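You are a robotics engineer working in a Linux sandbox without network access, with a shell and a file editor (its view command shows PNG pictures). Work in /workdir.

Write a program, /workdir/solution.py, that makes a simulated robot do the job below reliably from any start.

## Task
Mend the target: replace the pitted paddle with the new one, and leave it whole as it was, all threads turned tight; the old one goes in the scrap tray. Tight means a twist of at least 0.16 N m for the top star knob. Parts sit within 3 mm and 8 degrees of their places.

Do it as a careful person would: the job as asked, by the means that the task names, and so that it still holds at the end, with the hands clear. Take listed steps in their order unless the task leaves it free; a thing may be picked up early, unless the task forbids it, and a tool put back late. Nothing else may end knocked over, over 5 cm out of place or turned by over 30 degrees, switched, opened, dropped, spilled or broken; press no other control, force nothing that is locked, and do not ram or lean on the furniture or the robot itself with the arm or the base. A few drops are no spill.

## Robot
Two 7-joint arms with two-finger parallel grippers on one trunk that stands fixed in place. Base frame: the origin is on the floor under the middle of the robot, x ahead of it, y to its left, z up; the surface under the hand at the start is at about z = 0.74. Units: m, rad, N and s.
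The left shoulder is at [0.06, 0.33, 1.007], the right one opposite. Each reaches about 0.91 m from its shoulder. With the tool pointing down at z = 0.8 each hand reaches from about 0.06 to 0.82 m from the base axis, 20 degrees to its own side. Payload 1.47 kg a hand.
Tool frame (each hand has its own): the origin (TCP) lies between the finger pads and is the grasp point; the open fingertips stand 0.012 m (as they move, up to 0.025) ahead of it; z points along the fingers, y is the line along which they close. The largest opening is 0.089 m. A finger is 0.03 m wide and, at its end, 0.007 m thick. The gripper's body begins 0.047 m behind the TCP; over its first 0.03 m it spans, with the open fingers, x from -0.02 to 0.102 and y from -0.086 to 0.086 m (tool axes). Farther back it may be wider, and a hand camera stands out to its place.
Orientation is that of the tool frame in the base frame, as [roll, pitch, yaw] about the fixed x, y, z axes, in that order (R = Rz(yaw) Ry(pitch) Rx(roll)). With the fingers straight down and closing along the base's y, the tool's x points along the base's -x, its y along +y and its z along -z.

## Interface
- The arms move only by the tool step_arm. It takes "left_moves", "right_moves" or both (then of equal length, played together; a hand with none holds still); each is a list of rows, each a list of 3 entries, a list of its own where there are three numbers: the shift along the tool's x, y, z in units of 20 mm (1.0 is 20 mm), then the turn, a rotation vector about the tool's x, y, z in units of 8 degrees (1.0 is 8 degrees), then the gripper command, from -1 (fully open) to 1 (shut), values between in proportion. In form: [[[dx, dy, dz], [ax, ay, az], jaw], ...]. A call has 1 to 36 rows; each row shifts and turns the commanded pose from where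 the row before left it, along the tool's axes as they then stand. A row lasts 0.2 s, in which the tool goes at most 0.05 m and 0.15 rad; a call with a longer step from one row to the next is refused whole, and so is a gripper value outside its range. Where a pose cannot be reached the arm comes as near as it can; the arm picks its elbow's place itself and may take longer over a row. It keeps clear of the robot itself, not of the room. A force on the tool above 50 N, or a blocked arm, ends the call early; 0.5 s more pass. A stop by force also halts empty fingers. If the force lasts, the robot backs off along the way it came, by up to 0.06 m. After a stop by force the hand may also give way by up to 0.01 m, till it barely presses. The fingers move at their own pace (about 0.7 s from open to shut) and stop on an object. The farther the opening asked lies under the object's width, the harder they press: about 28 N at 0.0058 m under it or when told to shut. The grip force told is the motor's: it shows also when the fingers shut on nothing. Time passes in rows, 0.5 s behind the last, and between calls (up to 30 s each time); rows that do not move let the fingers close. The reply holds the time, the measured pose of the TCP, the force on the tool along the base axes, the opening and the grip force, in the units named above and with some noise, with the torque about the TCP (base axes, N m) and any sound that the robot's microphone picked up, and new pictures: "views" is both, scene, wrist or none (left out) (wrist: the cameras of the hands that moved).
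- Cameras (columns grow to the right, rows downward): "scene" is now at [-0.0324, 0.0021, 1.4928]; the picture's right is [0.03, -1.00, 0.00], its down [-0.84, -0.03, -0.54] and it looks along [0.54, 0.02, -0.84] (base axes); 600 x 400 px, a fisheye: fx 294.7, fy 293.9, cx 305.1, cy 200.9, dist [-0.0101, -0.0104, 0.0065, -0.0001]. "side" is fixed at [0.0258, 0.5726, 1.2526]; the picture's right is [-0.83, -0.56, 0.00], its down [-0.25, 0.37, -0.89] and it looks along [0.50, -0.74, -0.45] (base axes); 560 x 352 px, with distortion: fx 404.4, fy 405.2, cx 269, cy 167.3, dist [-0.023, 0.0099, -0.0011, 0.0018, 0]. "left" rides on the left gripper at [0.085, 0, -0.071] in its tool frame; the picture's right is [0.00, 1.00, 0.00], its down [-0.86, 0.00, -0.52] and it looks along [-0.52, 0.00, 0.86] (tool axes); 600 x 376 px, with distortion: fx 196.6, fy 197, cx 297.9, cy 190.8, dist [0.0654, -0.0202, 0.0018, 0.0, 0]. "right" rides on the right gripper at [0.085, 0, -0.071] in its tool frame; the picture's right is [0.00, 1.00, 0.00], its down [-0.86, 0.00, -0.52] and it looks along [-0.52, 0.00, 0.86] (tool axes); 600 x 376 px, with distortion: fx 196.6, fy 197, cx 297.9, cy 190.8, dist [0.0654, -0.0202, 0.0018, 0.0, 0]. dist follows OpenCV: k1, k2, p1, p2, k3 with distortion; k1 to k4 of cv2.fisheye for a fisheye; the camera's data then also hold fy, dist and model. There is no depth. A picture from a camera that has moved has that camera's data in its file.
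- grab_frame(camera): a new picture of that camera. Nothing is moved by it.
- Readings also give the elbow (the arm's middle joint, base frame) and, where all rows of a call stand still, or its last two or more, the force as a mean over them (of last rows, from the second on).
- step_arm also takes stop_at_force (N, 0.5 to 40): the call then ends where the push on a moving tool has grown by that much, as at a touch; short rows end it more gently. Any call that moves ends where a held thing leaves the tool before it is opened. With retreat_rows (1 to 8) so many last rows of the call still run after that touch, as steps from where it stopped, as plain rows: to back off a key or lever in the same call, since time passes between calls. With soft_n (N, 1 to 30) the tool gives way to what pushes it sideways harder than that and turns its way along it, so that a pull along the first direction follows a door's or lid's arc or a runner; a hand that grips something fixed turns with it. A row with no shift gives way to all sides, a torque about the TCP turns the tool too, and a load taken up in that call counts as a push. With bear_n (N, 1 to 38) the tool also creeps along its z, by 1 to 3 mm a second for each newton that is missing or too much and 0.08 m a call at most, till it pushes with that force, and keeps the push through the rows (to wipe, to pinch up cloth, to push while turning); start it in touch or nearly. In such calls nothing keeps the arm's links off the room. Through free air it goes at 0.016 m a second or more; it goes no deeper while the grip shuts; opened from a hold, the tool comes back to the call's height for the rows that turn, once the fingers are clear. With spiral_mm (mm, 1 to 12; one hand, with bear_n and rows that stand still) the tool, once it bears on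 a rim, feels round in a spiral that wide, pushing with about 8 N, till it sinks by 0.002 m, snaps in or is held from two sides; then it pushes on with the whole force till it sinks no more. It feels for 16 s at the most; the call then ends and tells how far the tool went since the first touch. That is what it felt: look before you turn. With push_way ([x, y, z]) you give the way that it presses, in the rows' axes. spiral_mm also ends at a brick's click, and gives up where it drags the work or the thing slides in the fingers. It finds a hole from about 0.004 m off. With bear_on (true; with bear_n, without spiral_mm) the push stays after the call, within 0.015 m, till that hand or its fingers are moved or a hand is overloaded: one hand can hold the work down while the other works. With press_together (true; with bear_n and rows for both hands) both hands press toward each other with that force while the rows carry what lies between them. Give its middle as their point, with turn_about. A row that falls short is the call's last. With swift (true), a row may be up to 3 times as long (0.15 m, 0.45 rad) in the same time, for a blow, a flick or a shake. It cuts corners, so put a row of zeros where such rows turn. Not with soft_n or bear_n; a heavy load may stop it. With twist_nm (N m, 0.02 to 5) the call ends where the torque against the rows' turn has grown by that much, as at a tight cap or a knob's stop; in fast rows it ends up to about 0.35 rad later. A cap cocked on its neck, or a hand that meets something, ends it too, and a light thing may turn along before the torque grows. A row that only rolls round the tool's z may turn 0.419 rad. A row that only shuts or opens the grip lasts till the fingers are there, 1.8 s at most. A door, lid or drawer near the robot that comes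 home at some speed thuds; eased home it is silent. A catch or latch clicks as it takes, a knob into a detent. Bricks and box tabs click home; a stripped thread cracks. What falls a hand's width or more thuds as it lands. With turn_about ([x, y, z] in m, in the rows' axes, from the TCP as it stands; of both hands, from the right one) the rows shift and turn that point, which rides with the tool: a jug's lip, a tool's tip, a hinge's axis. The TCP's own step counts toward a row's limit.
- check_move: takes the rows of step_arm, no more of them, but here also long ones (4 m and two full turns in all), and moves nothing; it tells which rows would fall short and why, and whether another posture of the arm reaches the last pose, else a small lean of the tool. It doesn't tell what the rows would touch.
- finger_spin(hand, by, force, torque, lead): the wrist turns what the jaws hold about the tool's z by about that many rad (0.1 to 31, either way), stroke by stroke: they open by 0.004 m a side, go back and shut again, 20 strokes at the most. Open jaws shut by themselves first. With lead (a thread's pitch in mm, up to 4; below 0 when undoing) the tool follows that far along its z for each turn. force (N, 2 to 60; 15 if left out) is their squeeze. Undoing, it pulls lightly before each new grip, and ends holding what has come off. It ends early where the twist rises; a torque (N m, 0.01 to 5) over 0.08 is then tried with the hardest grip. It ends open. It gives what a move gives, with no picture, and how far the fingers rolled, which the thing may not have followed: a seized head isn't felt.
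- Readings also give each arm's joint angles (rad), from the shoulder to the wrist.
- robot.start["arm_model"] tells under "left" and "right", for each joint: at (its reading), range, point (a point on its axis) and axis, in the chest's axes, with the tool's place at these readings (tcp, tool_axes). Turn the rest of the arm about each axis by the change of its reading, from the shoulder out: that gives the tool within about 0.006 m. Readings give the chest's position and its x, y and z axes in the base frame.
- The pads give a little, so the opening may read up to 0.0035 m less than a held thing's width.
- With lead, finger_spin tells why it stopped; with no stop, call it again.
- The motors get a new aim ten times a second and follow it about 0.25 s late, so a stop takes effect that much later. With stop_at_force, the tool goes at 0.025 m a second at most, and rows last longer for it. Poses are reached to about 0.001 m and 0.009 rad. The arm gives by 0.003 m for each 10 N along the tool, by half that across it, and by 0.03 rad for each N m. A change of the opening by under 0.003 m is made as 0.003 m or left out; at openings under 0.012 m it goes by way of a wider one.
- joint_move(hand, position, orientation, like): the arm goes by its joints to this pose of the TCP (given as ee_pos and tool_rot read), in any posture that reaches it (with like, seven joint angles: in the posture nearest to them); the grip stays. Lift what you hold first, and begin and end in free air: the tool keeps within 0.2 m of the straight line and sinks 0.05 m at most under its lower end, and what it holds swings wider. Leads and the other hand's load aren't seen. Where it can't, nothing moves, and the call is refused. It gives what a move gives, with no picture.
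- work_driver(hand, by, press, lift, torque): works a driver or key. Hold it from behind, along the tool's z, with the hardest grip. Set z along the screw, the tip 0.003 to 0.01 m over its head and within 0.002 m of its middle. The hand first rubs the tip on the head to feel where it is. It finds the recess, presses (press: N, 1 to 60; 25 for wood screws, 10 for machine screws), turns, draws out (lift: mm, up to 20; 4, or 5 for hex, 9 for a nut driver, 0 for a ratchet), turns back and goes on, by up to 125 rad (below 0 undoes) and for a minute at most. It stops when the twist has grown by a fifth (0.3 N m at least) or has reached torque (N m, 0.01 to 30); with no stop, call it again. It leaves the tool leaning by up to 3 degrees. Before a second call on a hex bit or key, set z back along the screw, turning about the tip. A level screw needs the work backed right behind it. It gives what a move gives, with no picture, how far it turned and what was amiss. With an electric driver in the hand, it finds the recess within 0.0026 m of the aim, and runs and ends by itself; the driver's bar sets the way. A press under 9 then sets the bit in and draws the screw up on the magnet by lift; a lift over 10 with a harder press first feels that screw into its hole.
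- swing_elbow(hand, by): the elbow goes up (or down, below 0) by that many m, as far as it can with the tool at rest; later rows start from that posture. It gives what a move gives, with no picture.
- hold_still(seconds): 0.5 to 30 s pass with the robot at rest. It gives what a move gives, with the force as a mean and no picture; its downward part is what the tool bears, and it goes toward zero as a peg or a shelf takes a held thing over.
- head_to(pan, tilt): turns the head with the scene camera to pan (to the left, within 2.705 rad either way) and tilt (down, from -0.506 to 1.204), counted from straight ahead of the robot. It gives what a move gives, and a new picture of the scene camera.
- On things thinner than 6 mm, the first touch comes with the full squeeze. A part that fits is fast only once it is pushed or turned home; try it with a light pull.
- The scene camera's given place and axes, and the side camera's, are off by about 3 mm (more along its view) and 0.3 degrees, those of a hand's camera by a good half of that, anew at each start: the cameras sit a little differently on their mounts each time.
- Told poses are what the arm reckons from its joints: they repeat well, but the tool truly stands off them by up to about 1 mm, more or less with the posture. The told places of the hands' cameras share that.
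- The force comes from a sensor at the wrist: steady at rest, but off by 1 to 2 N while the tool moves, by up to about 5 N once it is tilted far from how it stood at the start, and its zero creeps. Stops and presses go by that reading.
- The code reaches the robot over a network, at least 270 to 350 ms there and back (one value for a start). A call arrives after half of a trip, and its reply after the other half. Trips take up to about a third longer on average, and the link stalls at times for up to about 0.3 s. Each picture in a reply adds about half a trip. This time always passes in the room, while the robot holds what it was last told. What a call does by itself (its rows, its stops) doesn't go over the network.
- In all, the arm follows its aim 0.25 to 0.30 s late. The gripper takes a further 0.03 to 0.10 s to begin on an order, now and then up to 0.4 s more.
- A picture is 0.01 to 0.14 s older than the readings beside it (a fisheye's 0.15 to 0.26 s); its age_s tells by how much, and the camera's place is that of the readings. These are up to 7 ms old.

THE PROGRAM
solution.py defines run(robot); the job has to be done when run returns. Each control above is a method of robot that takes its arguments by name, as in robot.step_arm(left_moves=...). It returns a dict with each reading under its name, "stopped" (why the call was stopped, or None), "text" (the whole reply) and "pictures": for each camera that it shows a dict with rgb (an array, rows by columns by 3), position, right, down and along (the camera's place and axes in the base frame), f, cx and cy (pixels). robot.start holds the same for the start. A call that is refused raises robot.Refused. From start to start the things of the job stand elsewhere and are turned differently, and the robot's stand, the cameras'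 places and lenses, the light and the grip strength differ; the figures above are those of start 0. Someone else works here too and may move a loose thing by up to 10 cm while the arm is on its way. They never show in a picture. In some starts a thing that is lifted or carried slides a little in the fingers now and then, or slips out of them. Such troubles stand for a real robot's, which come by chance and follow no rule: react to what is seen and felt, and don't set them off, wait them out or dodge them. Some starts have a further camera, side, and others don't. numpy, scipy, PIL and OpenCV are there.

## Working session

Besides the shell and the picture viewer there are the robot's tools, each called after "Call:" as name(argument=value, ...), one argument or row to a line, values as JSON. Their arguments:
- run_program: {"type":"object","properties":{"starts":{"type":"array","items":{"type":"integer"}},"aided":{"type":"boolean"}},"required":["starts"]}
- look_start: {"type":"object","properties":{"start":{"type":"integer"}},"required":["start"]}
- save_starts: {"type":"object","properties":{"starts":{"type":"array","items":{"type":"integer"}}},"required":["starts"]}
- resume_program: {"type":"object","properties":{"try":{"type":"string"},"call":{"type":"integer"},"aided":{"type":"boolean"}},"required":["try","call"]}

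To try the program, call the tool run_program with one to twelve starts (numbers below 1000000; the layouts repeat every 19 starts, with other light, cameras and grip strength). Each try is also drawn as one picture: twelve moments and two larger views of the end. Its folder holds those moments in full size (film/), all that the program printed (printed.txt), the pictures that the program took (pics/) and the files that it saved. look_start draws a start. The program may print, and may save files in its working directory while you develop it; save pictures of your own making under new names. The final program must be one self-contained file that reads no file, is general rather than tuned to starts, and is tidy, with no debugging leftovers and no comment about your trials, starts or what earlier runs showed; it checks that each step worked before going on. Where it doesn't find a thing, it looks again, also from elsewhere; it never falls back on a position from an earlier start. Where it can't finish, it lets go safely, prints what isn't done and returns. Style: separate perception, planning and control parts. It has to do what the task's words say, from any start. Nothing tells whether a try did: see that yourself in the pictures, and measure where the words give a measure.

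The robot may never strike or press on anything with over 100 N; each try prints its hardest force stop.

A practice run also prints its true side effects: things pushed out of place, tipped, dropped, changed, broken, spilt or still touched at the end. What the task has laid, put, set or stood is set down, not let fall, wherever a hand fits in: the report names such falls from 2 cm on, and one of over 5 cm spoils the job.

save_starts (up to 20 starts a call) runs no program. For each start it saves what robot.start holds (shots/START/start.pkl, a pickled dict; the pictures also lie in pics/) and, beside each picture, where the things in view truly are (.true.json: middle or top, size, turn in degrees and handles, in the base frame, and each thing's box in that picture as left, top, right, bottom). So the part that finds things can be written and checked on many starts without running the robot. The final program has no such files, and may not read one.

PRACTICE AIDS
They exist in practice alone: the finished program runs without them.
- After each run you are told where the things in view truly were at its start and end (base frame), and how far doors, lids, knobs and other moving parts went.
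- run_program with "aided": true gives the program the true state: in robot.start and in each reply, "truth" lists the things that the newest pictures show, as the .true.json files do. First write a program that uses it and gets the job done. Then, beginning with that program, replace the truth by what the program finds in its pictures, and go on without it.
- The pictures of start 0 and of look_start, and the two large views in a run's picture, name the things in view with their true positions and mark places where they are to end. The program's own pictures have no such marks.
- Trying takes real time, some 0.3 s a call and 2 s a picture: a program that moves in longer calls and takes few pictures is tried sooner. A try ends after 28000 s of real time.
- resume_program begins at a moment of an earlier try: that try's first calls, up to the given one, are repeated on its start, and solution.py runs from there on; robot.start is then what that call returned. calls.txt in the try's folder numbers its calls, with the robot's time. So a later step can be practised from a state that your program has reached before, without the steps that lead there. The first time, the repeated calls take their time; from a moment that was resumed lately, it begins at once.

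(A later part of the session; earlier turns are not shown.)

```bash
cd /workdir; cat src/70_job.py
```

```text
# ============================================================================
# The job
# ============================================================================

SURVEY_HEIGHT = 1.10
SURVEY_POSES = (0.32, -0.36, -15), (0.33, 0.0, 0), (0.54, -0.06, 180), (0.55, -0.42, 180)
RIGHT_REST = pointing_down((0.32, -0.36, SURVEY_HEIGHT), -15)
RIGHT_POSTURE = [1.1, -0.6, -0.4, 2.0, -0.3, 1.7, -2.4]
LEFT_POSTURE = [0.8, -0.3, -0.2, 1.8, 0.0, 1.6, -2.5]
LEFT_REST = pointing_down((0.38, 0.48, 1.12), 0)
MEETING = level(0.45, -0.03, 1.02, 90)
DISC_UPRIGHT = MEETING @ shift(DISC_AT + 0.017) @ turn(Y, -90)
DISC_FLAT = DISC_UPRIGHT @ turn(Z, 90)
STROKE, BRISK, GENTLE, TIGHT = 280.0, 12.0, 6.0, 0.215
GIVE, IN_LINE = 0.00012, 2.0
ATTEMPTS = 12


class Job:
    def __init__(self, robot):
        self.robot = robot
        self.right, self.left = Arm(robot, "right"), Arm(robot, "left")
        self.scene = Scene()
        self.held, self.grip, self.grasp, self.passed = None, None, None, None
        self.mislaid, self.doubted, self.failed_grasps = set(), set(), []
        self.knob_tight, self.leeway = True, np.zeros(3)

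    def steps(self):
        return [("find the target and the new paddle", self.prepare),
                ("unscrew the knob", lambda: self.take_off("knob")),
                ("take off the yellow paddle", lambda: self.take_off("yellow paddle")),
                ("take off the sleeve", lambda: self.take_off("upper sleeve")),
                ("put the pitted paddle in the scrap tray", lambda: self.scrap("pitted paddle")),
                ("put on the new paddle", lambda: self.put_on("new paddle")),
                ("put back the sleeve", lambda: self.put_on("upper sleeve")),
                ("put back the yellow paddle", lambda: self.put_on("yellow paddle")),
                ("screw the knob on tight", self.screw_on),
                ("check the scrap tray", self.inspect_tray),
                ("check the target", self.inspect_target)]

    def do(self):
        """Works through the steps; returns those that are not done."""
        steps = self.steps()
        while steps and self.attempt(*steps[0]):
            steps.pop(0)
        self.mislaid.clear()
        self.attempt("let go and draw back", self.withdraw)
        return [title for title, _ in steps]

    def attempt(self, title, step):
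        for _ in range(ATTEMPTS):
            try:
                self.recover()
                for name in KINDS:
                    if name in self.mislaid:
                        self.locate(name)
                step()
                return True
            except (Setback, self.robot.Refused) as trouble:
                print(f"Trying to {title}: {trouble}")
        return False

    def recover(self):
        """Gives up a part that has left the hand or is caught, and brings the hand up with care."""
        right = self.right
        if self.passed:
            self.empty_left()
        self.send_left_home()
        if self.held:
            self.scene.put(self.held, right.pose @ self.grip)
            threaded = self.held == "knob" and "knob" in self.scene.stack
            if not self.grasp.fits(right.width) or threaded and not self.comes_off():
                self.abandon()
        if right.place[2] < TRAVEL - 0.01:
            if self.grasp and not self.held:
                right.grip(self.grasp.opening)
            if not right.rise(TRAVEL, (6, 9)) and right.stopped != OUT_OF_REACH:
                if self.held:
                    self.abandon()
                raise Setback("the hand is caught")
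        if right.strayed or right.contorted:
            self.unwind()

    def unwind(self):
        """Draws the right hand up and inward, and gives the arm its usual posture again."""
        right = self.right
        inward = (RIGHT_REST - right.aim)[:2, 3] / 4
        if not right.feel(shift(*inward, SURVEY_HEIGHT - right.aim[2, 3]) @ right.aim, 6):
            right.reposture(RIGHT_REST, RIGHT_POSTURE)

    def abandon(self):
        self.mislaid.add(self.held)
        self.let_go()

    def withdraw(self):
        if self.held:
            self.park()
        self.right.travel(RIGHT_REST)

    # ---- Looking ----

    def view(self):
        view = View(self.right.picture(), self.scene.mount, self.right.body)
        if self.held:
            self.scene.put(self.held, self.right.pose @ self.grip)
        return view

    def view_from(self, place, yaw):
        place = within_reach(place)
        if self.scene.backdrop:
            place[2] = np.clip(self.scene.backdrop.height(place) + 0.12, place[2], SURVEY_HEIGHT)
        self.right.travel(pointing_down(place, yaw))
        return self.view()

    def survey(self, ahead=0.0):
        """Views of the whole table, from its near side and from its far side."""
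        return [self.view_from((x + ahead, y, SURVEY_HEIGHT), yaw) for x, y, yaw in SURVEY_POSES]

    def circle_stand(self):
        place = (*self.scene.post(0)[:2], TRAVEL)
        yaws = [bearing(place) - turned for turned in (25, 125, 225)]
        return [self.view_from(place, yaw) for yaw in sorted(yaws, key=lambda yaw: abs(yaw - self.right.yaw))]

    def look_near(self, name, middle, turned):
        """Searches round a place with two views from either side of it; a falling part may have swung the paddles."""
        scene, yaw = self.scene, bearing(middle) - 20 - turned
        views = [self.view_from(carry(level(*middle[:2], TRAVEL, yaw), (0, side, 0)), yaw) for side in (-0.07, 0.07)]
        area = [(value - 0.2, value + 0.2) for value in middle[:2]]
        for paddle in scene.paddles()[1:] if name not in FURNITURE else ():
            scene.confirm(paddle, views)
        return scene.choose(name, scene.on_post(name, views) + scene.candidates(name, views, area), views)

    def locate(self, name):
        """Finds a thing anew: on the post or round its last place, and then all over the table."""
        if not any(self.look_near(name, middle, turned)
                   for turned, ahead in ((0, 0.0), (120, 0.06)) for middle in self.likely_places(name, ahead)):
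            raise Setback(f"the {name} is not to be found")
        self.mislaid.discard(name)
        self.doubted.add(name)

    def likely_places(self, name, ahead):
        """Where to look for a thing: at its last place and all over the table; a doubted place comes last."""
        last = [self.scene.things[name].middle] if name in self.scene.things else []
        if name not in self.doubted:
            yield from last
        for pose in self.scene.candidates(name, self.survey(ahead))[:3]:
            yield carry(pose, KINDS[name].shape.middle)
        if name in self.doubted:
            yield from last

    def watch(self):
        """A view in which the stand must still be in its place."""
        view = self.view()
        if self.scene.has_left("stand", view):
            self.mislaid.add("stand")
            raise Setback("the stand is not where it was")
        return view

    def confirm(self, name, views):
        if not self.scene.confirm(name, views):
            self.mislaid.add(name)
            raise Setback(f"the {name} is not where it was")

    def check_grip(self, view):
        """Measures how the held part lies in the fingers; if in doubt, once more against another background."""
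        right, scene, before = self.right, self.scene, self.right.aim
        if not self.grasp.fits(right.width):
            raise Setback(f"the {self.held} is not in the fingers")
        fits = [scene.grip_on(self.held, view, right.pose, self.grip)]
        if fits[0][1] < CERTAIN:
            right.travel(spun(before, -40))
            fits.append(scene.grip_on(self.held, self.view(), right.pose, self.grip))
            right.travel(before)
        grip, belief = max(fits, key=lambda result: result[1])
        if belief > 0.4:
            self.grip = grip
        scene.put(self.held, right.pose @ self.grip)

    def prepare(self):
        scene = self.scene
        self.left.reposture(LEFT_REST, LEFT_POSTURE)
        self.right.reposture(RIGHT_REST, RIGHT_POSTURE)
        for ahead in (0.0, 0.06, 0.12):
            views = self.survey(ahead)
            if scene.find_stand(views) and scene.calibrate(self.circle_stand()):
                break
        else:
            raise Setback("the target is not to be found")
        for view in views:
            view.pose = view.told @ scene.mount
        for name in ("tray", "new paddle", "block"):
            scene.choose(name, scene.candidates(name, views), views)
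        scene.map_table(views)
        for name in ("tray", "new paddle"):
            if name not in scene.things:
                self.locate(name)

    # ---- Handling parts ----

    def planned_grasp(self, name, clutter=()):
        self.grasp = choose_grasp(self.scene, name, self.right.yaw, clutter, self.failed_grasps)
        if self.grasp is None:
            self.mislaid.add(name)
            raise Setback(f"there is no room to grip the {name}")
        return grip_frame(self.scene, name) @ self.grasp.local

    def go_above(self, tool, opening=None):
        target = overhead(tool)
        if opening not in (None, self.right.opening) or not np.allclose(target, self.right.aim, atol=1e-4):
            self.right.travel(target, opening)

    def close_on(self, name):
        """Looks at a part from above and from close by, and shuts the fingers on it."""
        scene = self.scene
        tool = self.planned_grasp(name)
        self.go_above(pointing_down(within_reach(tool[:3, 3]), tool_yaw(tool)), self.grasp.opening)
        views, clutter = [self.watch()], []
        if name in scene.stack:
            self.confirm("stand", views)
        self.confirm(name, views)
        if name not in scene.stack:
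            self.hover(self.planned_grasp(name), 0.06)
            views.append(self.view())
            scene.update_block(scene.things[name].place, views)
            if name in self.doubted:
                scene.choose(name, [scene.pose(name)], views)
            self.confirm(name, views)
            clutter = [Clutter(views, scene.besides(), scene.things[name].place)]
        tool = self.planned_grasp(name, clutter)
        self.failed_grasps.append(self.grasp)
        self.hover(tool, 0.03 if name in scene.stack else 0.04)
        if not self.reach_for(tool):
            self.mislaid.add(name)
            raise Setback(f"the fingers did not get hold of the {name}")
        self.held, self.grip, self.failed_grasps = name, inv(self.grasp.local), []
        self.doubted.discard(name)

    def reach_for(self, tool):
        """Feels the last of the way to a grasp and shuts the fingers; tells whether they have the part."""
        right = self.right
        if right.feel(right.trimmed(tool), 4) and np.linalg.norm(right.place - tool[:3, 3]) > 0.002:
            return False
        right.grip(0.0)
        return self.grasp.fits(right.width)

    def hover(self, tool, distance):
        """Brings the open hand to a distance short of a grasp."""
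        right, target = self.right, tool @ shift(z=-distance)
        if abs(wrist_yaw(target) - right.yaw) > 25 or np.linalg.norm((target - right.aim)[:2, 3]) > 0.03:
            self.go_above(target, self.grasp.opening)
        if abs(right.opening - self.grasp.opening) > 0.002:
            right.grip(self.grasp.opening)
        right.move(target, 0.03)

    def lift(self):
        """Draws the held part straight up, slowly till it is clear of what was round it."""
        right, name = self.right, self.held
        rise = 0.02
        if name in self.scene.stack:
            rise = self.scene.post(POST_TOP + 0.004 + KINDS[name].half)[2] - (right.aim @ self.grip)[2, 3]
        height = right.aim[2, 3] + max(rise, 0.004)
        if not (right.rise(height, (5,)) or self.grasp.fits(right.width) and right.rise(height, (9,))):
            self.abandon()
            raise Setback(f"the {name} is caught or has slipped")
        self.go_above(right.aim)
        self.scene.put(name, right.pose @ self.grip)
        if not self.grasp.fits(right.width):
            raise Setback(f"the {name} did not come along")

    def grip_deeper(self):
        """Takes a part that the fingertips only just hold to a place close by with more room, and grips it anew."""
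        right, name = self.right, self.held
        step = short_carry(self.scene, name, right.aim, self.grasp.opening)
        if step is not None and not right.feel(shift(z=LOW_CARRY) @ right.aim, 5):
            moved = step @ right.aim @ self.grip
            self.lower(level(*moved[:2, 3], 0, heading(moved)) @ resting(name, self.grip))
            self.close_on(name)

    def pick(self, name):
        if self.held != name:
            self.close_on(name)
            if self.grasp.depth < FIRM_DEPTH and name not in self.scene.stack:
                self.grip_deeper()
            if name == "knob" and name in self.scene.stack:
                self.unscrew()
            self.lift()

    def let_go(self):
        name, self.held = self.held, None
        self.scene.put(name, self.right.pose @ self.grip)
        self.right.grip(self.grasp.opening)

    def leave(self, name, pose):
        """Opens the hand, draws it out along the fingers, and makes sure that the part has stayed at that pose."""
        right = self.right
        self.let_go()
        self.scene.put(name, pose)
        right.move(right.aim @ shift(z=-0.05), 0.02)
        if name in self.scene.stack:
            self.go_above(right.aim)
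        self.confirm(name, [self.view()])
        self.go_above(right.aim)

    def set_down(self, pose):
        self.go_above(pose @ inv(self.grip))
        self.lower(pose)

    def lower(self, pose):
        right, name, tool = self.right, self.held, pose @ inv(self.grip)
        right.move(shift(z=LOW_CARRY) @ tool, 0.035)
        if not right.feel(shift(z=0.008) @ tool, 3):
            right.feel(shift(z=-0.012) @ tool, 2, 0.002)
        if not right.stopped or right.place[2] > tool[2, 3] + 0.007:
            self.scene.bare[self.scene.plan.cells(carry(pose, extent(name)))] = False
            raise Setback(f"the {name} did not come down on a clear surface")
        self.leave(name, pose)

    def park(self):
        scene, name = self.scene, self.held
        for _ in range(4):
            pose = choose_spot(scene, name, self.grip, self.grasp.opening, self.right.yaw)
            if pose is None:
                break
            self.go_above(pose @ inv(self.grip))
            view = self.watch()
            self.check_grip(view)
            scene.mark_clutter(view, scene.things[name])
            if spot_is_free(scene, name, pose):
                return self.set_down(pose)
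        scene.map_table(self.survey())
        raise Setback(f"there is no free place for the {name}")

    def take_off(self, name):
        if name in self.scene.stack or self.held == name:
            self.pick(name)
            self.park()

    def in_tray(self, name):
        corners = carry(inv(self.scene.pose("tray")) @ self.scene.pose(name), KINDS[name].shape.corners)
        return np.all(np.abs(corners[:, :2]) < TRAY_HALF) and corners[:, 2].min() < TRAY_FLOOR + 0.008

    def scrap(self, name):
        scene = self.scene
        if self.held == name or not self.in_tray(name):
            self.pick(name)
            self.go_above(spot_in_tray(scene, name, self.grip) @ inv(self.grip))
            view = self.watch()
            self.check_grip(view)
            self.confirm("tray", [view])
            self.set_down(spot_in_tray(scene, name, self.grip))
            self.confirm("tray", [self.view()])
        if not self.in_tray(name):
            raise Setback(f"the {name} does not lie in the tray")

    def pass_to_left(self):
        """Gives a paddle that was picked up flat to the left hand, which takes its disc and rolls it upright."""
        right, left, name = self.right, self.left, self.held
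        flat = max((MEETING @ turn(X, roll) for roll in (-90, 90)), key=lambda pose: tilt(pose @ inv(self.grip)))
        right.travel(flat @ inv(self.grip))
        self.check_grip(self.view())
        right.move(flat @ inv(self.grip))
        left.opening = 0.03
        left.move(DISC_FLAT @ shift(z=-0.07))
        if left.feel(DISC_FLAT, 4):
            raise Setback(f"the left hand met something on its way to the {name}")
        left.grip(0.0)
        if not left.pinches:
            raise Setback(f"the left hand missed the {name}")
        self.let_go()
        self.passed = name
        right.move(right.aim @ shift(z=-0.065))
        left.move(DISC_UPRIGHT)
        self.scene.put(name, MEETING)

    def take_from_left(self):
        right, left, scene, name = self.right, self.left, self.scene, self.passed
        self.grasp = min(grasps_for(name, MEETING, True), key=lambda grasp: grasp.cost)
        for _ in range(3):
            right.travel(scene.pose(name) @ self.grasp.local @ shift(z=-0.06), self.grasp.opening)
            view = self.view()
            view.hands.append(left.body)
            if not scene.confirm(name, [view]):
                continue
            if self.reach_for(scene.pose(name) @ self.grasp.local):
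                self.held, self.grip, self.passed = name, inv(self.grasp.local), None
                return self.send_left_home()
            right.grip(self.grasp.opening)
        raise Setback(f"the {name} cannot be taken from the left hand")

    def empty_left(self):
        """The left hand lowers what it holds onto a free place, and lets go."""
        left, name = self.left, self.passed
        self.right.move(shift(z=SURVEY_HEIGHT - self.right.aim[2, 3]) @ self.right.aim)
        self.right.travel(RIGHT_REST)
        spot = choose_spot(self.scene, name, inv(self.grasp.local), 0.03, 0)
        if left.pinches and spot is not None:
            above = pointing_down((*carry(spot, (DISC_AT / 2, 0, 0))[:2], MEETING[2, 3]), heading(spot) % 180 - 90)
            left.move(above)
            left.feel(shift(z=TABLE + DISC_AT - above[2, 3]) @ above, 3)
            left.grip(0.03)
            left.move(above, 0.015)
            self.scene.put(name, spot)
        self.passed = None
        self.mislaid.add(name)

    def send_left_home(self):
        left = self.left
        if left.opening < OPEN and gap(left.aim, LEFT_REST)[0] > 0.01:
            left.grip(0.03)
            left.move(left.aim @ shift(z=-0.08))
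            left.reposture(LEFT_REST, LEFT_POSTURE)

    # ---- Work at the post ----

    def bring_over_post(self, name):
        """Fetches a part and holds it over the post, upright; returns the pose in which it will sit."""
        scene = self.scene
        self.pick(name)
        if self.grasp.makeshift or needs_righting(name, self.grip):
            self.park()
            self.mislaid.add(name)
            raise Setback(f"the {name} lay awkwardly and has to be picked up anew")
        if is_paddle(name) and abs(self.grip[2, 2]) < 0.5:
            self.pass_to_left()
            self.take_from_left()
        for looked in (False, True):
            seat = scene.seat(name)
            if not is_paddle(name):
                seat = spun(seat, bearing(seat[:3, 3]) - 15 - tool_yaw(seat @ inv(self.grip)))
            if not looked:
                self.go_above(seat @ inv(self.grip))
                view = self.watch()
                self.check_grip(view)
                self.confirm("stand", [view])
        return seat

    def slide_on(self, seat, slack):
        """Lowers the held part onto the post as far as its seat, or as far as the post lets the palm come."""
        right, top = self.right, self.scene.post(POST_TOP)[2]
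        seated = seat @ inv(self.grip)
        entry = top + KINDS[self.held].half - seat[2, 3]
        short = top - PALM + 0.003 + 0.021 * np.sin(np.radians(tilt(seated))) - seated[2, 3]
        right.move(shift(z=entry + 0.014) @ seated, 0.015)
        right.feel(right.trimmed(shift(z=entry + 0.004) @ seated), 3)
        forces = [4, 7, 10]
        while True:
            before = right.place[2]
            right.feel(shift(z=seated[2, 3] + max(short, -0.005) - right.aim[2, 3]) @ right.aim, 3)
            if right.place[2] < seated[2, 3] + max(short, 0) + slack:
                return
            on_rim = right.place[2] > seated[2, 3] + entry - 0.005
            if on_rim or right.place[2] > before - 0.002:
                if not forces:
                    raise Setback(f"the {self.held} does not go down the post")
                right.seek_hole(forces.pop(0), 4 if on_rim else 1.5)

    def put_on(self, name):
        if self.held == name or name not in self.scene.stack:
            seat = self.bring_over_post(name)
            self.slide_on(seat, 0.003)
            self.watch()
            self.leave(name, seat)
        if name not in self.scene.stack:
            raise Setback(f"the {name} is not on the post")
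        if is_paddle(name):
            self.true_up(name)

    def askew(self, name):
        return abs(wrap(heading(self.scene.pose(name)) - heading(self.scene.seat(name))))

    def true_up(self, name):
        """Swings a paddle on the post back into line, by closing the fingers on its disc where it belongs."""
        right, scene = self.right, self.scene
        if self.askew(name) < IN_LINE:
            return
        swing = np.clip(wrap(heading(scene.seat(name)) - heading(scene.pose(name))), -20, 20)
        line = level(*scene.seat(name)[:3, 3], heading(scene.pose(name)) + swing)
        tool = pinch_pose(scene, name, line)
        drawn_back = tool @ shift(z=-0.05)
        self.go_above(drawn_back, 0.07)
        if not (right.feel(drawn_back, 3) or right.feel(tool, 3)):
            for opening in (0.013, 0.005, 0.02):
                right.grip(opening)
            scene.put(name, line)
        right.move(right.aim @ shift(z=-0.05), 0.02)
        self.inspect_paddles()
        if self.askew(name) > 1.5 * IN_LINE:
            raise Setback(f"the {name} is not in line yet")

    def regrip_knob(self, yaw):
        """Lets go of the knob, turns the hand to a yaw, and grips again on the post's axis."""
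        right, axis = self.right, self.ease_axis()
        start = pointing_down((*axis[:2], right.aim[2, 3]), right.yaw)
        poses = [right.aim] + right.line(right.aim, start) + right.arc(start, yaw - right.yaw, right.ROLL)
        poses += poses[-1:] * 2
        right.run(poses, [self.grasp.girth + 0.012] * (len(poses) - 1) + [0.0])
        if not self.grasp.fits(right.width):
            raise Setback("the knob is not between the fingers")
        self.ease_axis()

    def ease_axis(self):
        """The axis about which to turn the knob; it gives way to the sideways push that the hand feels."""
        self.leeway = np.clip(self.leeway + GIVE * self.right.force * (1, 1, 0), -0.003, 0.003)
        return self.scene.post(0) + self.leeway

    def comes_off(self):
        """Tries the gripped knob with a light pull."""
        right, before, height = self.right, self.right.aim, self.right.place[2]
        for _ in range(1 + (right.force[2] > 1.5)):
            right.feel(shift(z=0.007) @ before, 3, 0.0015)
            if right.place[2] > height + 0.003:
                return True
        right.move(before)
        return False

    def unscrew(self):
        """Turns the knob stroke by stroke, till a light pull lifts it.

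        A loose knob can catch on the very start of its thread, so it is first turned in a little."""
        right = self.right
        last, turned = bearing(right.place) - 15, 0.0
        if not self.knob_tight:
            self.regrip_knob(last - STROKE + 20)
            right.follow(right.arc(right.aim, -20, GENTLE), twist_nm=0.1)
        self.knob_tight = False
        while turned < 2 * THREAD_TURNS * 360:
            stroke = max(last - right.yaw, 0)
            seized = right.follow(right.arc(right.aim, stroke, BRISK, THREAD_PITCH),
                                  twist_nm=0.2 if turned > 90 else 0.5)
            turned += stroke
            if self.comes_off():
                return
            if seized:
                break
            self.regrip_knob(last - STROKE)
        raise Setback("the knob does not come off")

    def start_knob(self):
        """Gets the knob into the fingers and onto its thread; returns how many degrees in it is at the most."""
        scene, name = self.scene, "knob"
        start = scene.post(POST_TOP - THREAD_LEAD_IN + KNOB_HALF)[2]
        if self.held == name or name not in scene.stack:
            seat = self.bring_over_post(name)
            self.slide_on(shift(z=start - seat[2, 3]) @ seat, 0.002)
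            return 0.0
        self.close_on(name)
        self.regrip_knob(bearing(self.right.place) - 15)
        return max(start + 0.001 - scene.pose(name)[2, 3], 0) / THREAD_PITCH * 360

    def screw_on(self):
        right, scene, name = self.right, self.scene, "knob"
        turned, hitches, full = self.start_knob(), 0, THREAD_TURNS * 360
        while turned < 1.5 * full and hitches < 3 and not self.knob_tight:
            yaw, step = right.yaw, BRISK if 0 < turned < full - 180 - STROKE else GENTLE
            stopped = right.follow(right.arc(right.aim, -STROKE, step)[:36], bear_n=3, twist_nm=0.1)
            turned, hitches = turned + yaw - right.yaw, hitches + stopped
            self.regrip_knob(bearing(right.place) - 15)
            self.knob_tight = stopped and turned > 0.75 * full and self.tighten()
        if not self.knob_tight:
            self.unscrew()
            raise Setback("the knob does not run down its thread")
        self.let_go()
        scene.put(name, scene.seat(name))
        self.go_above(right.aim)

    def tighten(self):
        """Turns the gripped knob on in small steps, till the twist is well over what counts as tight."""
        right = self.right
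        right.follow([right.aim] * 8, [self.grasp.girth + 0.012] * 8)
        unloaded, twists = right.torque, [0.0]
        right.grip(0.0)
        for step in range(20):
            right.follow(right.arc(right.aim, -2.0, 2.0) * 4)
            twists.append(right.torque - unloaded)
            if np.mean(twists[-2:]) > TIGHT:
                return True
            if step > 5 and twists[-1] < 0.05:
                break
        return False

    def inspect_tray(self):
        if not self.held:
            middle = self.scene.things["tray"].place
            view = self.view_from((*middle[:2], TRAVEL), bearing(middle) - 25)
            self.confirm("tray", [view])
            self.confirm("pitted paddle", [view])
        self.scrap("pitted paddle")

    def inspect_paddles(self):
        views = self.circle_stand()
        if not self.scene.calibrate(views):
            self.mislaid.add("stand")
            raise Setback("the stand is not where it was")
        for name in self.scene.paddles():
            self.confirm(name, views)

    def inspect_target(self):
        """Checks that every part is at its seat, and trues up the paddles; each takes those above it along."""
        scene = self.scene
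        self.inspect_paddles()
        for name in AS_MENDED:
            if name not in scene.stack or abs(scene.pose(name)[2, 3] - scene.seat(name)[2, 3]) > 0.003:
                raise Setback(f"the {name} is not in its place")
        for name in scene.paddles():
            self.true_up(name)


def run(robot):
    undone = Job(robot).do()
    if undone:
        print("Not done: " + "; ".join(undone))
```

```bash
cd /workdir; cat src/50_planning.py src/60_control.py
```

```text
# ============================================================================
# Planning: grasps, and places to put things
# ============================================================================

SHOULDER, SHOULDER_HEIGHT = np.array([0.06, -0.33]), 1.007
WRIST_BACK, WRIST_ASIDE, ARM_SPAN = 0.247, 0.076, (0.112, 0.642)
REACH, NEAR_EDGE = 0.70, 0.34
TRAVEL = TABLE + POST_TOP + 0.073
ROOM, LOW_CARRY, FIRM_DEPTH = 0.024, 0.055, 0.01
LEAN_BACK, LEAN_AHEAD = 30, 50
OPENINGS = (0.018, 0), (0.009, 1.5)


def pointing_down(place, yaw):
    return level(*place, yaw) @ DOWN


def bearing(place):
    """The compass direction of a place from the right shoulder."""
    return np.degrees(np.arctan2(*(np.asarray(place)[:2] - SHOULDER)[::-1]))


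def tool_yaw(tool):
    return heading(tool @ turn(Z, 90)) - 90


def wrist_yaw(tool):
    """The tool's yaw, counted so that it lies within the turn that the right wrist can make at that place."""
    middle = bearing(tool[:3, 3]) - 175
    return middle + wrap(tool_yaw(tool) - middle)


def within_reach(place):
    """The nearest place that the right hand reaches with ease."""
    out = np.array([max(place[0], 0.22), place[1]]) - SHOULDER
    return np.r_[SHOULDER + unit(out) * np.clip(np.linalg.norm(out), 0.22, REACH - 0.04), place[2]]


def overhead(tool):
    """The pose straight above this one at which the hand clears everything."""
    return shift(z=max(TRAVEL - tool[2, 3], 0)) @ tool


def reaches(tool):
    """Whether the right arm can come down to a pose, judged by how far its wrist would be from its shoulder."""
    drawn_back = tool @ shift(z=-0.06)
    for pose in (tool, drawn_back, overhead(tool), overhead(drawn_back)):
        x, y, z = carry(inv(pose), (*SHOULDER, SHOULDER_HEIGHT))
        if not ARM_SPAN[0] < np.hypot(np.hypot(x, y) - WRIST_ASIDE, z + WRIST_BACK) < ARM_SPAN[1]:
            return False
    return True


def clearance(tool, opening, obstacles, table=True):
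    """The least distance of the hand from the obstacles and the table."""
    points, hand = carry(tool, hand_skin(round(opening, 3))), Body(hand_shape(round(opening, 3)), tool)
    distances = [points[:, 2].min() - TABLE] * table + [body.distance(points).min() for body in obstacles]
    peaks = [body.peak for body in obstacles if body.shape]
    return min(distances + hand.distance(np.reshape(peaks, (-1, 3))).tolist(), default=np.inf)


def clutter_under(scene, tool, opening):
    """How much of the hand would come low over things that have no model, from 0 to 1."""
    points = carry(tool, hand_skin(round(opening, 3)))
    points = points[points[:, 2] < TABLE + 0.11]
    unknown = ~scene.bare[scene.plan.cells(points)]
    for body in scene.things.values():
        unknown &= body.distance(points * (1, 1, 0) + (0, 0, TABLE + 0.005)) > 0.015
    weights = np.where(points[:, 2] < TABLE + 0.022, 10.0, 1.0)
    return unknown @ weights / max(weights.sum(), 1.0)


class Grasp:
    """The tool's pose in a part's frame, the part's width there, the opening to come with, and the pads' overlap.

    A makeshift grasp will do to carry the part, but not to put it on the post."""

    def __init__(self, local, girth, opening, depth, cost, makeshift=False):
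        self.local, self.girth, self.opening, self.depth, self.cost = local, girth, opening, depth, cost
        self.makeshift = makeshift

    def fits(self, width):
        """Whether fingers that have shut to this width have the part between them."""
        least = min(self.girth / 2, 0.008) if self.makeshift else self.girth - 0.005
        return least < width < self.girth + 0.004

    def likeness(self, other):
        """From 0 to 1, how nearly the fingers come down in the same places."""
        distance, angle = gap(self.local, other.local)
        return np.exp(-(distance + abs(self.opening - other.opening) / 2) / 0.004 - min(angle, 180 - angle) / 15)


def grasp_family(frame, half, girth, turns, offsets):
    """Grasps from the top of a frame in the part: at several turns, offsets along the pads, depths and openings."""
    depths = ((half + 0.003, 0), (0.011, 1.5), (0.0078, 4), (0.005, 6))
    for (yaw, cost), offset, (depth, shallow), (spare, tight) in itertools.product(turns, offsets, depths, OPENINGS):
        local = frame @ turn(Z, yaw) @ shift(offset, 0, half - depth + tip_reach(girth)) @ DOWN
        yield Grasp(local, girth, girth + spare, depth, cost + 300 * abs(offset) + shallow + tight)


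def lowest_tips(kind, pose, lean):
    """The height for the fingertips that just clears what a part lies on, with the hand leaning by so much."""
    ground = max(TABLE, carry(pose, kind.shape.corners)[:, 2].min() - 0.0015)
    return ground + 0.0015 + 0.015 * np.sin(np.radians(abs(lean)))


def righting_grasps(kind, pose):
    """Grasps of a fallen round part, with the hand leaning back so that it can raise the part by leaning ahead."""
    if tilt(pose) > 135:
        yaws, girth, offset = heading(pose) + 30 + np.arange(0, 360, 60), 0.9 * kind.girth, 0.006
    else:
        top = heading(pose @ turn(Y, -90))
        yaws, girth, offset = (top, top + 180) if kind.reversible else (top,), kind.girth, 0.002 * kind.reversible
    for yaw, lean, (spare, tight) in itertools.product(yaws, (LEAN_BACK, LEAN_BACK / 2, 0), OPENINGS):
        spot = level(*pose[:2, 3], lowest_tips(kind, pose, lean), yaw)
        tips = spot @ shift(-offset) @ turn(Y, lean) @ turn(Z, 180) @ DOWN
        cost = tight + 0.2 * (LEAN_BACK - lean)
        yield Grasp(inv(pose) @ tips @ shift(z=-tip_reach(girth)), girth, girth + spare, FIRM_DEPTH, cost)


def makeshift_grasps(name, pose):
    """Grasps that bring a part out of a tight or far place: anywhere along it, off its middle, or leaning."""
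    kind = KINDS[name]
    skin = carry(pose, np.vstack([prism.skin(0.002) for prism in kind.shape.prisms]))
    turns, offsets = range(0, 360, 180 if is_paddle(name) else 15), (0, -0.006, 0.006, -0.011, 0.011)
    for point, yaw, offset, lean in itertools.product(extent(name), turns, offsets, (0, -LEAN_BACK, LEAN_BACK)):
        spot = level(*carry(pose, point)[:2], lowest_tips(kind, pose, lean), heading(pose) + yaw)
        tips = spot @ shift(offset) @ turn(Y, lean) @ DOWN
        x, y, z = carry(inv(tips), skin).T
        between = y[(np.abs(x) < 0.014) & (z < -0.002)]
        if len(between) > 20:
            girth = np.ptp(between)
            local = inv(pose) @ tips @ shift(0, between.min() + girth / 2, -tip_reach(girth))
            cost = 20 * point[0] + 300 * abs(offset) + 0.05 * abs(lean) + 150 * girth * (not is_paddle(name))
            for spare, tight in OPENINGS:
                yield Grasp(local, girth, girth + spare, FIRM_DEPTH, cost + tight, makeshift=True)


def grasps_for(name, pose, on_post):
    kind = KINDS[name]
    if not is_paddle(name) and tilt(pose) > 45:
        return righting_grasps(kind, pose)
    offsets = (0.0,) if on_post or name == "knob" else (0.0, -0.004, 0.004, -0.008, 0.008)
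    if not is_paddle(name):
        return grasp_family(np.eye(4), kind.half, kind.girth, [(yaw, 0) for yaw in range(0, 360, 15)], offsets)
    if tilt(pose) < 45:
        askew = (0,) if on_post else (0, -10, 10, -20, 20)
        turns = [(side + yaw, cost + 0.08 * abs(yaw)) for side, cost in ((180, 0), (0, 2)) for yaw in askew]
        return grasp_family(np.eye(4), kind.half, kind.girth, turns, offsets)
    frame = turn(X, -90 if pose[2, 1] > 0 else 90)
    return grasp_family(frame, HUB_RADIUS, 2 * HUB_HALF, [(180, 0), (0, 1)], offsets)


def grip_frame(scene, name):
    """A part's pose as grasps take it: on the post it is upright on the axis, and a round part stands level."""
    pose = scene.pose(name)
    if name in scene.stack:
        return level(*scene.post(pose[2, 3] - TABLE), heading(pose))
    if not is_paddle(name) and tilt(pose) < 20:
        return level(*pose[:3, 3], heading(pose))
    return pose


def choose_grasp(scene, name, yaw, clutter, failed):
    """The best grasp that the hand has room for, unlike those that failed, or None; yaw is the hand's turn so far."""
    pose = grip_frame(scene, name)
    if name in scene.stack:
        return cheapest(scene, name, list(grasps_for(name, pose, True)), yaw, [], failed)
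    families = grasps_for(name, pose, False), makeshift_grasps(name, pose)
    for family in families if len(failed) < 3 else reversed(families):
        grasps = [grasp for grasp in family if reaches(pose @ grasp.local)]
        best = cheapest(scene, name, grasps, yaw, [scene.backdrop, *clutter], failed)
        if best:
            return best
    return None


def cheapest(scene, name, grasps, yaw, unmodelled, failed):
    pose, obstacles = grip_frame(scene, name), scene.besides(name)
    for grasp in grasps:
        grasp.cost += abs(wrist_yaw(pose @ grasp.local) - yaw) / 400 + 6 * sum(map(grasp.likeness, failed))
    best, least = None, np.inf
    for grasp in sorted(grasps, key=lambda g: g.cost):
        if grasp.cost >= least:
            break
        tool = pose @ grasp.local
        rises = (0.0,) if tilt(tool) > 168 else np.arange(0.0, 0.16, 0.02)
        room = min(clearance(shift(z=rise) @ tool, grasp.opening, obstacles) - 0.05 * rise for rise in rises)
        cost = grasp.cost + 1500 * max(0.0035 - room, 0) + 20 * clutter_under(scene, tool, grasp.opening)
        cost += 1500 * max(0.002 - clearance(tool, grasp.opening, unmodelled, table=False), 0)
        if room > 0.0008 and cost < least:
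            best, least = grasp, cost
    return best


def pinch_pose(scene, name, pose):
    """The tool's pose with the fingertips at a paddle's disc, leaning outward if another paddle is above it."""
    tips = [pose @ shift(DISC_AT) @ turn(Y, lean) @ turn(Z, 180) @ DOWN for lean in (0, 35, 40)]
    tools = [tip @ shift(z=-tip_reach(0.0)) for tip in tips]
    return max(tools, key=lambda tool: min(clearance(tool, 0.005, scene.besides(name)), 0.007))


def elbow_room(scene, name):
    """For each cell of the table, the distance to the nearest thing other than the named one."""
    return scene.plan.depth(scene.bare & ~scene.plan.footprint(scene.besides(name)))


def extent(name):
    """Points along a part that need room round them."""
    return [(x, 0, 0) for x in ((0, DISC_AT / 2, DISC_AT + 0.01) if is_paddle(name) else (0,))]


def needs_righting(name, grip):
    """Whether a round part is held otherwise than from its top."""
    return not is_paddle(name) and tilt(grip) < 150


def uprightness(kind, pose):
    return abs(pose[2, 2]) if kind.reversible else pose[2, 2]


def resting(name, grip):
    """The pose on the table that suits a held part: one that rights it, else one that keeps the hand most upright."""
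    kind = KINDS[name]
    if needs_righting(name, grip):
        plumb, leaning = (turn(Y, -lean) @ turn(Z, 180) @ DOWN for lean in (0, LEAN_AHEAD))
        tool = leaning if uprightness(kind, leaning @ grip) > uprightness(kind, plumb @ grip) + 0.2 else plumb
        pose = tool @ grip
        lowest = min(carry(pose, kind.shape.corners)[:, 2].min(), carry(tool, hand_skin(kind.girth))[:, 2].min())
        return shift(*-pose[:2, 3], TABLE - lowest) @ pose
    rests = kind.rests[:2] if is_paddle(name) else kind.rests[:1]
    flips = (0, 180) if kind.reversible else (0,)
    return max((rest @ turn(X, flip) for rest in rests for flip in flips), key=lambda pose: tilt(pose @ inv(grip)))


def choose_spot(scene, name, grip, opening, yaw):
    """A free place near the stand to set a held part down: the part's pose there, or None."""
    room, rest = elbow_room(scene, name), resting(name, grip)
    places = scene.plan.grid[::4, ::4].reshape(-1, 2)
    out = np.linalg.norm(places - SHOULDER, axis=1)
    places = places[(room[scene.plan.cells(places)] > ROOM) & (out > 0.24) & (out < REACH - 0.03)]
    options = []
    for turned in range(0, 360, 30):
        pose = turn(Z, turned) @ rest
        free = np.min([room[scene.plan.cells(places + spot[:2])] for spot in carry(pose, extent(name))], 0)
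        from_post = places - scene.post(0)[:2]
        cost = np.linalg.norm(from_post, axis=1) - 6 * np.minimum(free, 0.05)
        cost += 0.7 * np.maximum(from_post[:, 0], 0) + 2 * np.maximum(NEAR_EDGE - places[:, 0], 0)
        cost += abs(wrist_yaw(shift(*scene.post(0)) @ pose @ inv(grip)) - yaw) / 3000
        if needs_righting(name, grip):
            cost += 0.5 * np.abs(unit(places - SHOULDER) @ (pose @ inv(grip))[:2, 2] - 0.2)
        options += [(cost[i], shift(*places[i]) @ pose) for i in np.flatnonzero(free > ROOM)]
    for _, pose in sorted(options, key=lambda option: option[0]):
        tool = pose @ inv(grip)
        if (reaches(tool) and clearance(tool, opening, [scene.backdrop, *scene.besides(name)], table=False) > 0.015
                and clutter_under(scene, tool, opening) < 0.15):
            return pose
    return None


def short_carry(scene, name, tool, opening):
    """The shortest shift, made low over the table, that gives a gripped part room all round; or None."""
    room, points = elbow_room(scene, name), carry(scene.pose(name), extent(name))
    obstacles = [scene.backdrop, *scene.besides(name)]
    for step in sorted(np.mgrid[-0.2:0.2:0.01, -0.2:0.2:0.01, 0:1].reshape(3, -1).T, key=np.linalg.norm):
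        if room[scene.plan.cells(points + step)].min() > ROOM + 0.01 and all(
                clearance(shift(*share * step + LOW_CARRY * Z) @ tool, opening, obstacles) > 0.005
                for share in np.linspace(0, 1, 6)):
            return shift(*step)
    return None


def spot_is_free(scene, name, pose):
    return elbow_room(scene, name)[scene.plan.cells(carry(pose, extent(name)))].min() > ROOM - 0.006


def spot_in_tray(scene, name, grip):
    """A pose in the middle of the tray, turned so that the hand need not reach far."""
    middle = scene.things["tray"].place
    pose = level(*middle[:2], TRAY_FLOOR, bearing(middle)) @ resting(name, grip)
    return shift(*-pose[:2, :3] @ KINDS[name].shape.middle) @ pose


# ============================================================================
# Control: one arm
# ============================================================================

class Setback(Exception):
    """A step went wrong in a way that another attempt may mend."""


OUT_OF_REACH = "out of reach"


class Arm:
    """Moves one hand. The aim is the pose last commanded, from which the next rows start."""

    STRIDE, SWING, ROLL = 0.045, 8.2, 23.5
    UNITS = np.array([0.02] * 3 + [8.0] * 3)
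    GRAIN = np.array([0.0001] * 3 + [0.01] * 3)

    def __init__(self, robot, side):
        self.robot, self.side = robot, side
        self.read(robot.start)
        self.aim, self.opening, self.strayed = self.pose, OPEN, False
        self.lens = inv(self.pose) @ camera_pose(robot.start["pictures"][side])

    def read(self, reply):
        self.pose = shift(*reply[self.side + "_ee_pos"])
        self.pose[:3, :3] = Rotation.from_euler("xyz", reply[self.side + "_tool_rot"]).as_matrix()
        self.width = reply[self.side + "_grip_width"]
        self.force = np.array(reply[self.side + "_contact_force"])
        self.torque = reply[self.side + "_ft_torque"][2]
        self.joints = np.degrees(reply[self.side + "_joint angles"])
        self.stopped = reply.get("stopped") or (OUT_OF_REACH if OUT_OF_REACH in reply.get("text", "") else "")

    @property
    def place(self):
        return self.pose[:3, 3]

    @property
    def body(self):
        return Body(hand_shape(round(self.width, 3)), self.pose)

    @property
    def yaw(self):
        """The right tool's yaw, counted through the turn that its wrist has made."""
        rough = bearing(self.place) - 175 - self.joints[6]
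        return rough + wrap(tool_yaw(self.aim) - rough)

    @property
    def contorted(self):
        """Whether the shoulder has wound itself far toward the ends of its joints."""
        return np.abs(self.joints[[0, 2]]).max() > 100

    def follow(self, poses, openings=None, **options):
        """Goes through the poses, one row each; tells whether the arm stopped short.

        The robot takes a row to the nearest grain, so what is left over is carried into the next row."""
        openings = openings or [self.opening] * len(poses)
        for first in range(0, len(poses), 36):
            start, end, rows = self.aim, self.aim, []
            for pose, opening in zip(poses[first:first + 36], openings[first:]):
                step = np.round(untwist(inv(end) @ pose) / self.GRAIN) * self.GRAIN
                end = end @ twist(step)
                jaw = float(np.clip(1 - 2 * opening / OPEN, -1, 1))
                rows.append((step / self.UNITS).reshape(2, 3).tolist() + [jaw])
            self.read(self.robot.step_arm(**{self.side + "_moves": rows}, **options))
            self.aim, self.opening = end, opening
            if "row's line" in self.stopped:
                way = self.aim[:3, 3] - start[:3, 3]
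                self.aim = blend(start, self.aim, (self.place - start[:3, 3]) @ way / max(way @ way, 1e-12))
            elif self.stopped or "spiral_mm" in options:
                self.aim = self.pose
            elif "bear_n" in options:
                self.aim = shift(z=self.place[2] - self.aim[2, 3] - 0.0003 * options["bear_n"]) @ self.aim
            if "left the tool" in self.stopped:
                raise Setback("the part slipped out of the fingers")
            if self.stopped:
                return True
        return False

    def line(self, start, end, stride=STRIDE):
        distance, angle = gap(start, end)
        count = max(int(np.ceil(max(distance / stride, angle / self.SWING))), 1)
        return [blend(start, end, (i + 1) / count) for i in range(count)]

    def run(self, poses, openings=None):
        """Goes through the poses in free air, and makes up for a small miss."""
        stopped = self.follow(poses, openings)
        if not stopped and 0.0035 < gap(self.pose, poses[-1])[0] < 0.015:
            self.aim = self.pose
            stopped = self.follow(self.line(self.aim, poses[-1]))
        if stopped or gap(self.pose, poses[-1])[0] > 0.006 or gap(self.pose, poses[-1])[1] > 3:
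            self.aim, self.strayed = self.pose, True
            raise Setback(f"the {self.side} arm did not get where it was sent")

    def move(self, target, stride=STRIDE):
        self.run(self.line(self.aim, target, stride))

    def travel(self, target, opening=None):
        """Rises above everything, then crosses to the target, turning the way that the wrist allows."""
        start = overhead(self.aim)
        poses = self.line(self.aim, start) + [start] if gap(start, self.aim)[0] > 0.003 else []
        rising = len(poses)
        first, last = self.yaw, wrist_yaw(target)
        leans = spun(start, -first), spun(target, -last)
        distance, angle = gap(*leans)
        count = max(int(np.ceil(max(distance / self.STRIDE, (angle + abs(last - first)) / self.SWING))), 1)
        for share in np.arange(1, count + 1) / count:
            poses.append(spun(blend(*leans, share), first + share * (last - first)))
        self.run(poses, [self.opening] * rising + [self.opening if opening is None else opening] * count)

    def feel(self, target, force, stride=0.005):
        """Goes slowly toward the target; tells whether it met something on the way."""
        return self.follow(self.line(self.aim, target, stride), stop_at_force=force)

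    def rise(self, height, forces):
        """Feels its way straight up to a height, pulling with each force in turn; tells whether it came free."""
        target = shift(z=height - self.aim[2, 3]) @ self.aim
        return any(not self.feel(target, force) for force in forces)

    def trimmed(self, target):
        """A target moved sideways by as much as the hand now falls short of its aim."""
        return shift(*self.aim[:2, 3] - self.place[:2]) @ target

    def grip(self, opening):
        self.follow([self.aim], [opening])

    @property
    def pinches(self):
        """Whether the shut fingers have a paddle's disc between them."""
        return PLATE_HALF < self.width < 4 * PLATE_HALF

    def seek_hole(self, force, millimetres):
        """Bears down, feels round for the way on, and pushes as far as it goes."""
        self.follow([self.aim] * 5, bear_n=force, spiral_mm=millimetres, push_way=(self.aim[:3, :3].T @ -Z).tolist())

    @staticmethod
    def arc(start, degrees, step, lead=0.0):
        """Poses that turn on the spot about the vertical, sinking by lead in each clockwise turn."""
        angles = np.linspace(0, degrees, max(int(np.ceil(abs(degrees) / step)), 1) + 1)[1:]
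        return [shift(z=lead * angle / 360) @ spun(start, angle) for angle in angles]

    def reposture(self, target, like):
        """Goes by the joints, in the posture nearest to the given one."""
        orientation, self.strayed = Rotation.from_matrix(target[:3, :3]).as_euler("xyz"), False
        self.read(self.robot.joint_move(hand=self.side, position=target[:3, 3].tolist(),
                                        orientation=orientation.tolist(), like=like))
        self.aim = target if gap(self.pose, target)[0] < 0.003 else self.pose

    def picture(self):
        """A picture from the hand's camera, whose place also tells where the hand has come to rest."""
        picture = self.robot.grab_frame(camera=self.side)["pictures"][self.side]
        self.pose = camera_pose(picture) @ inv(self.lens)
        return picture
```

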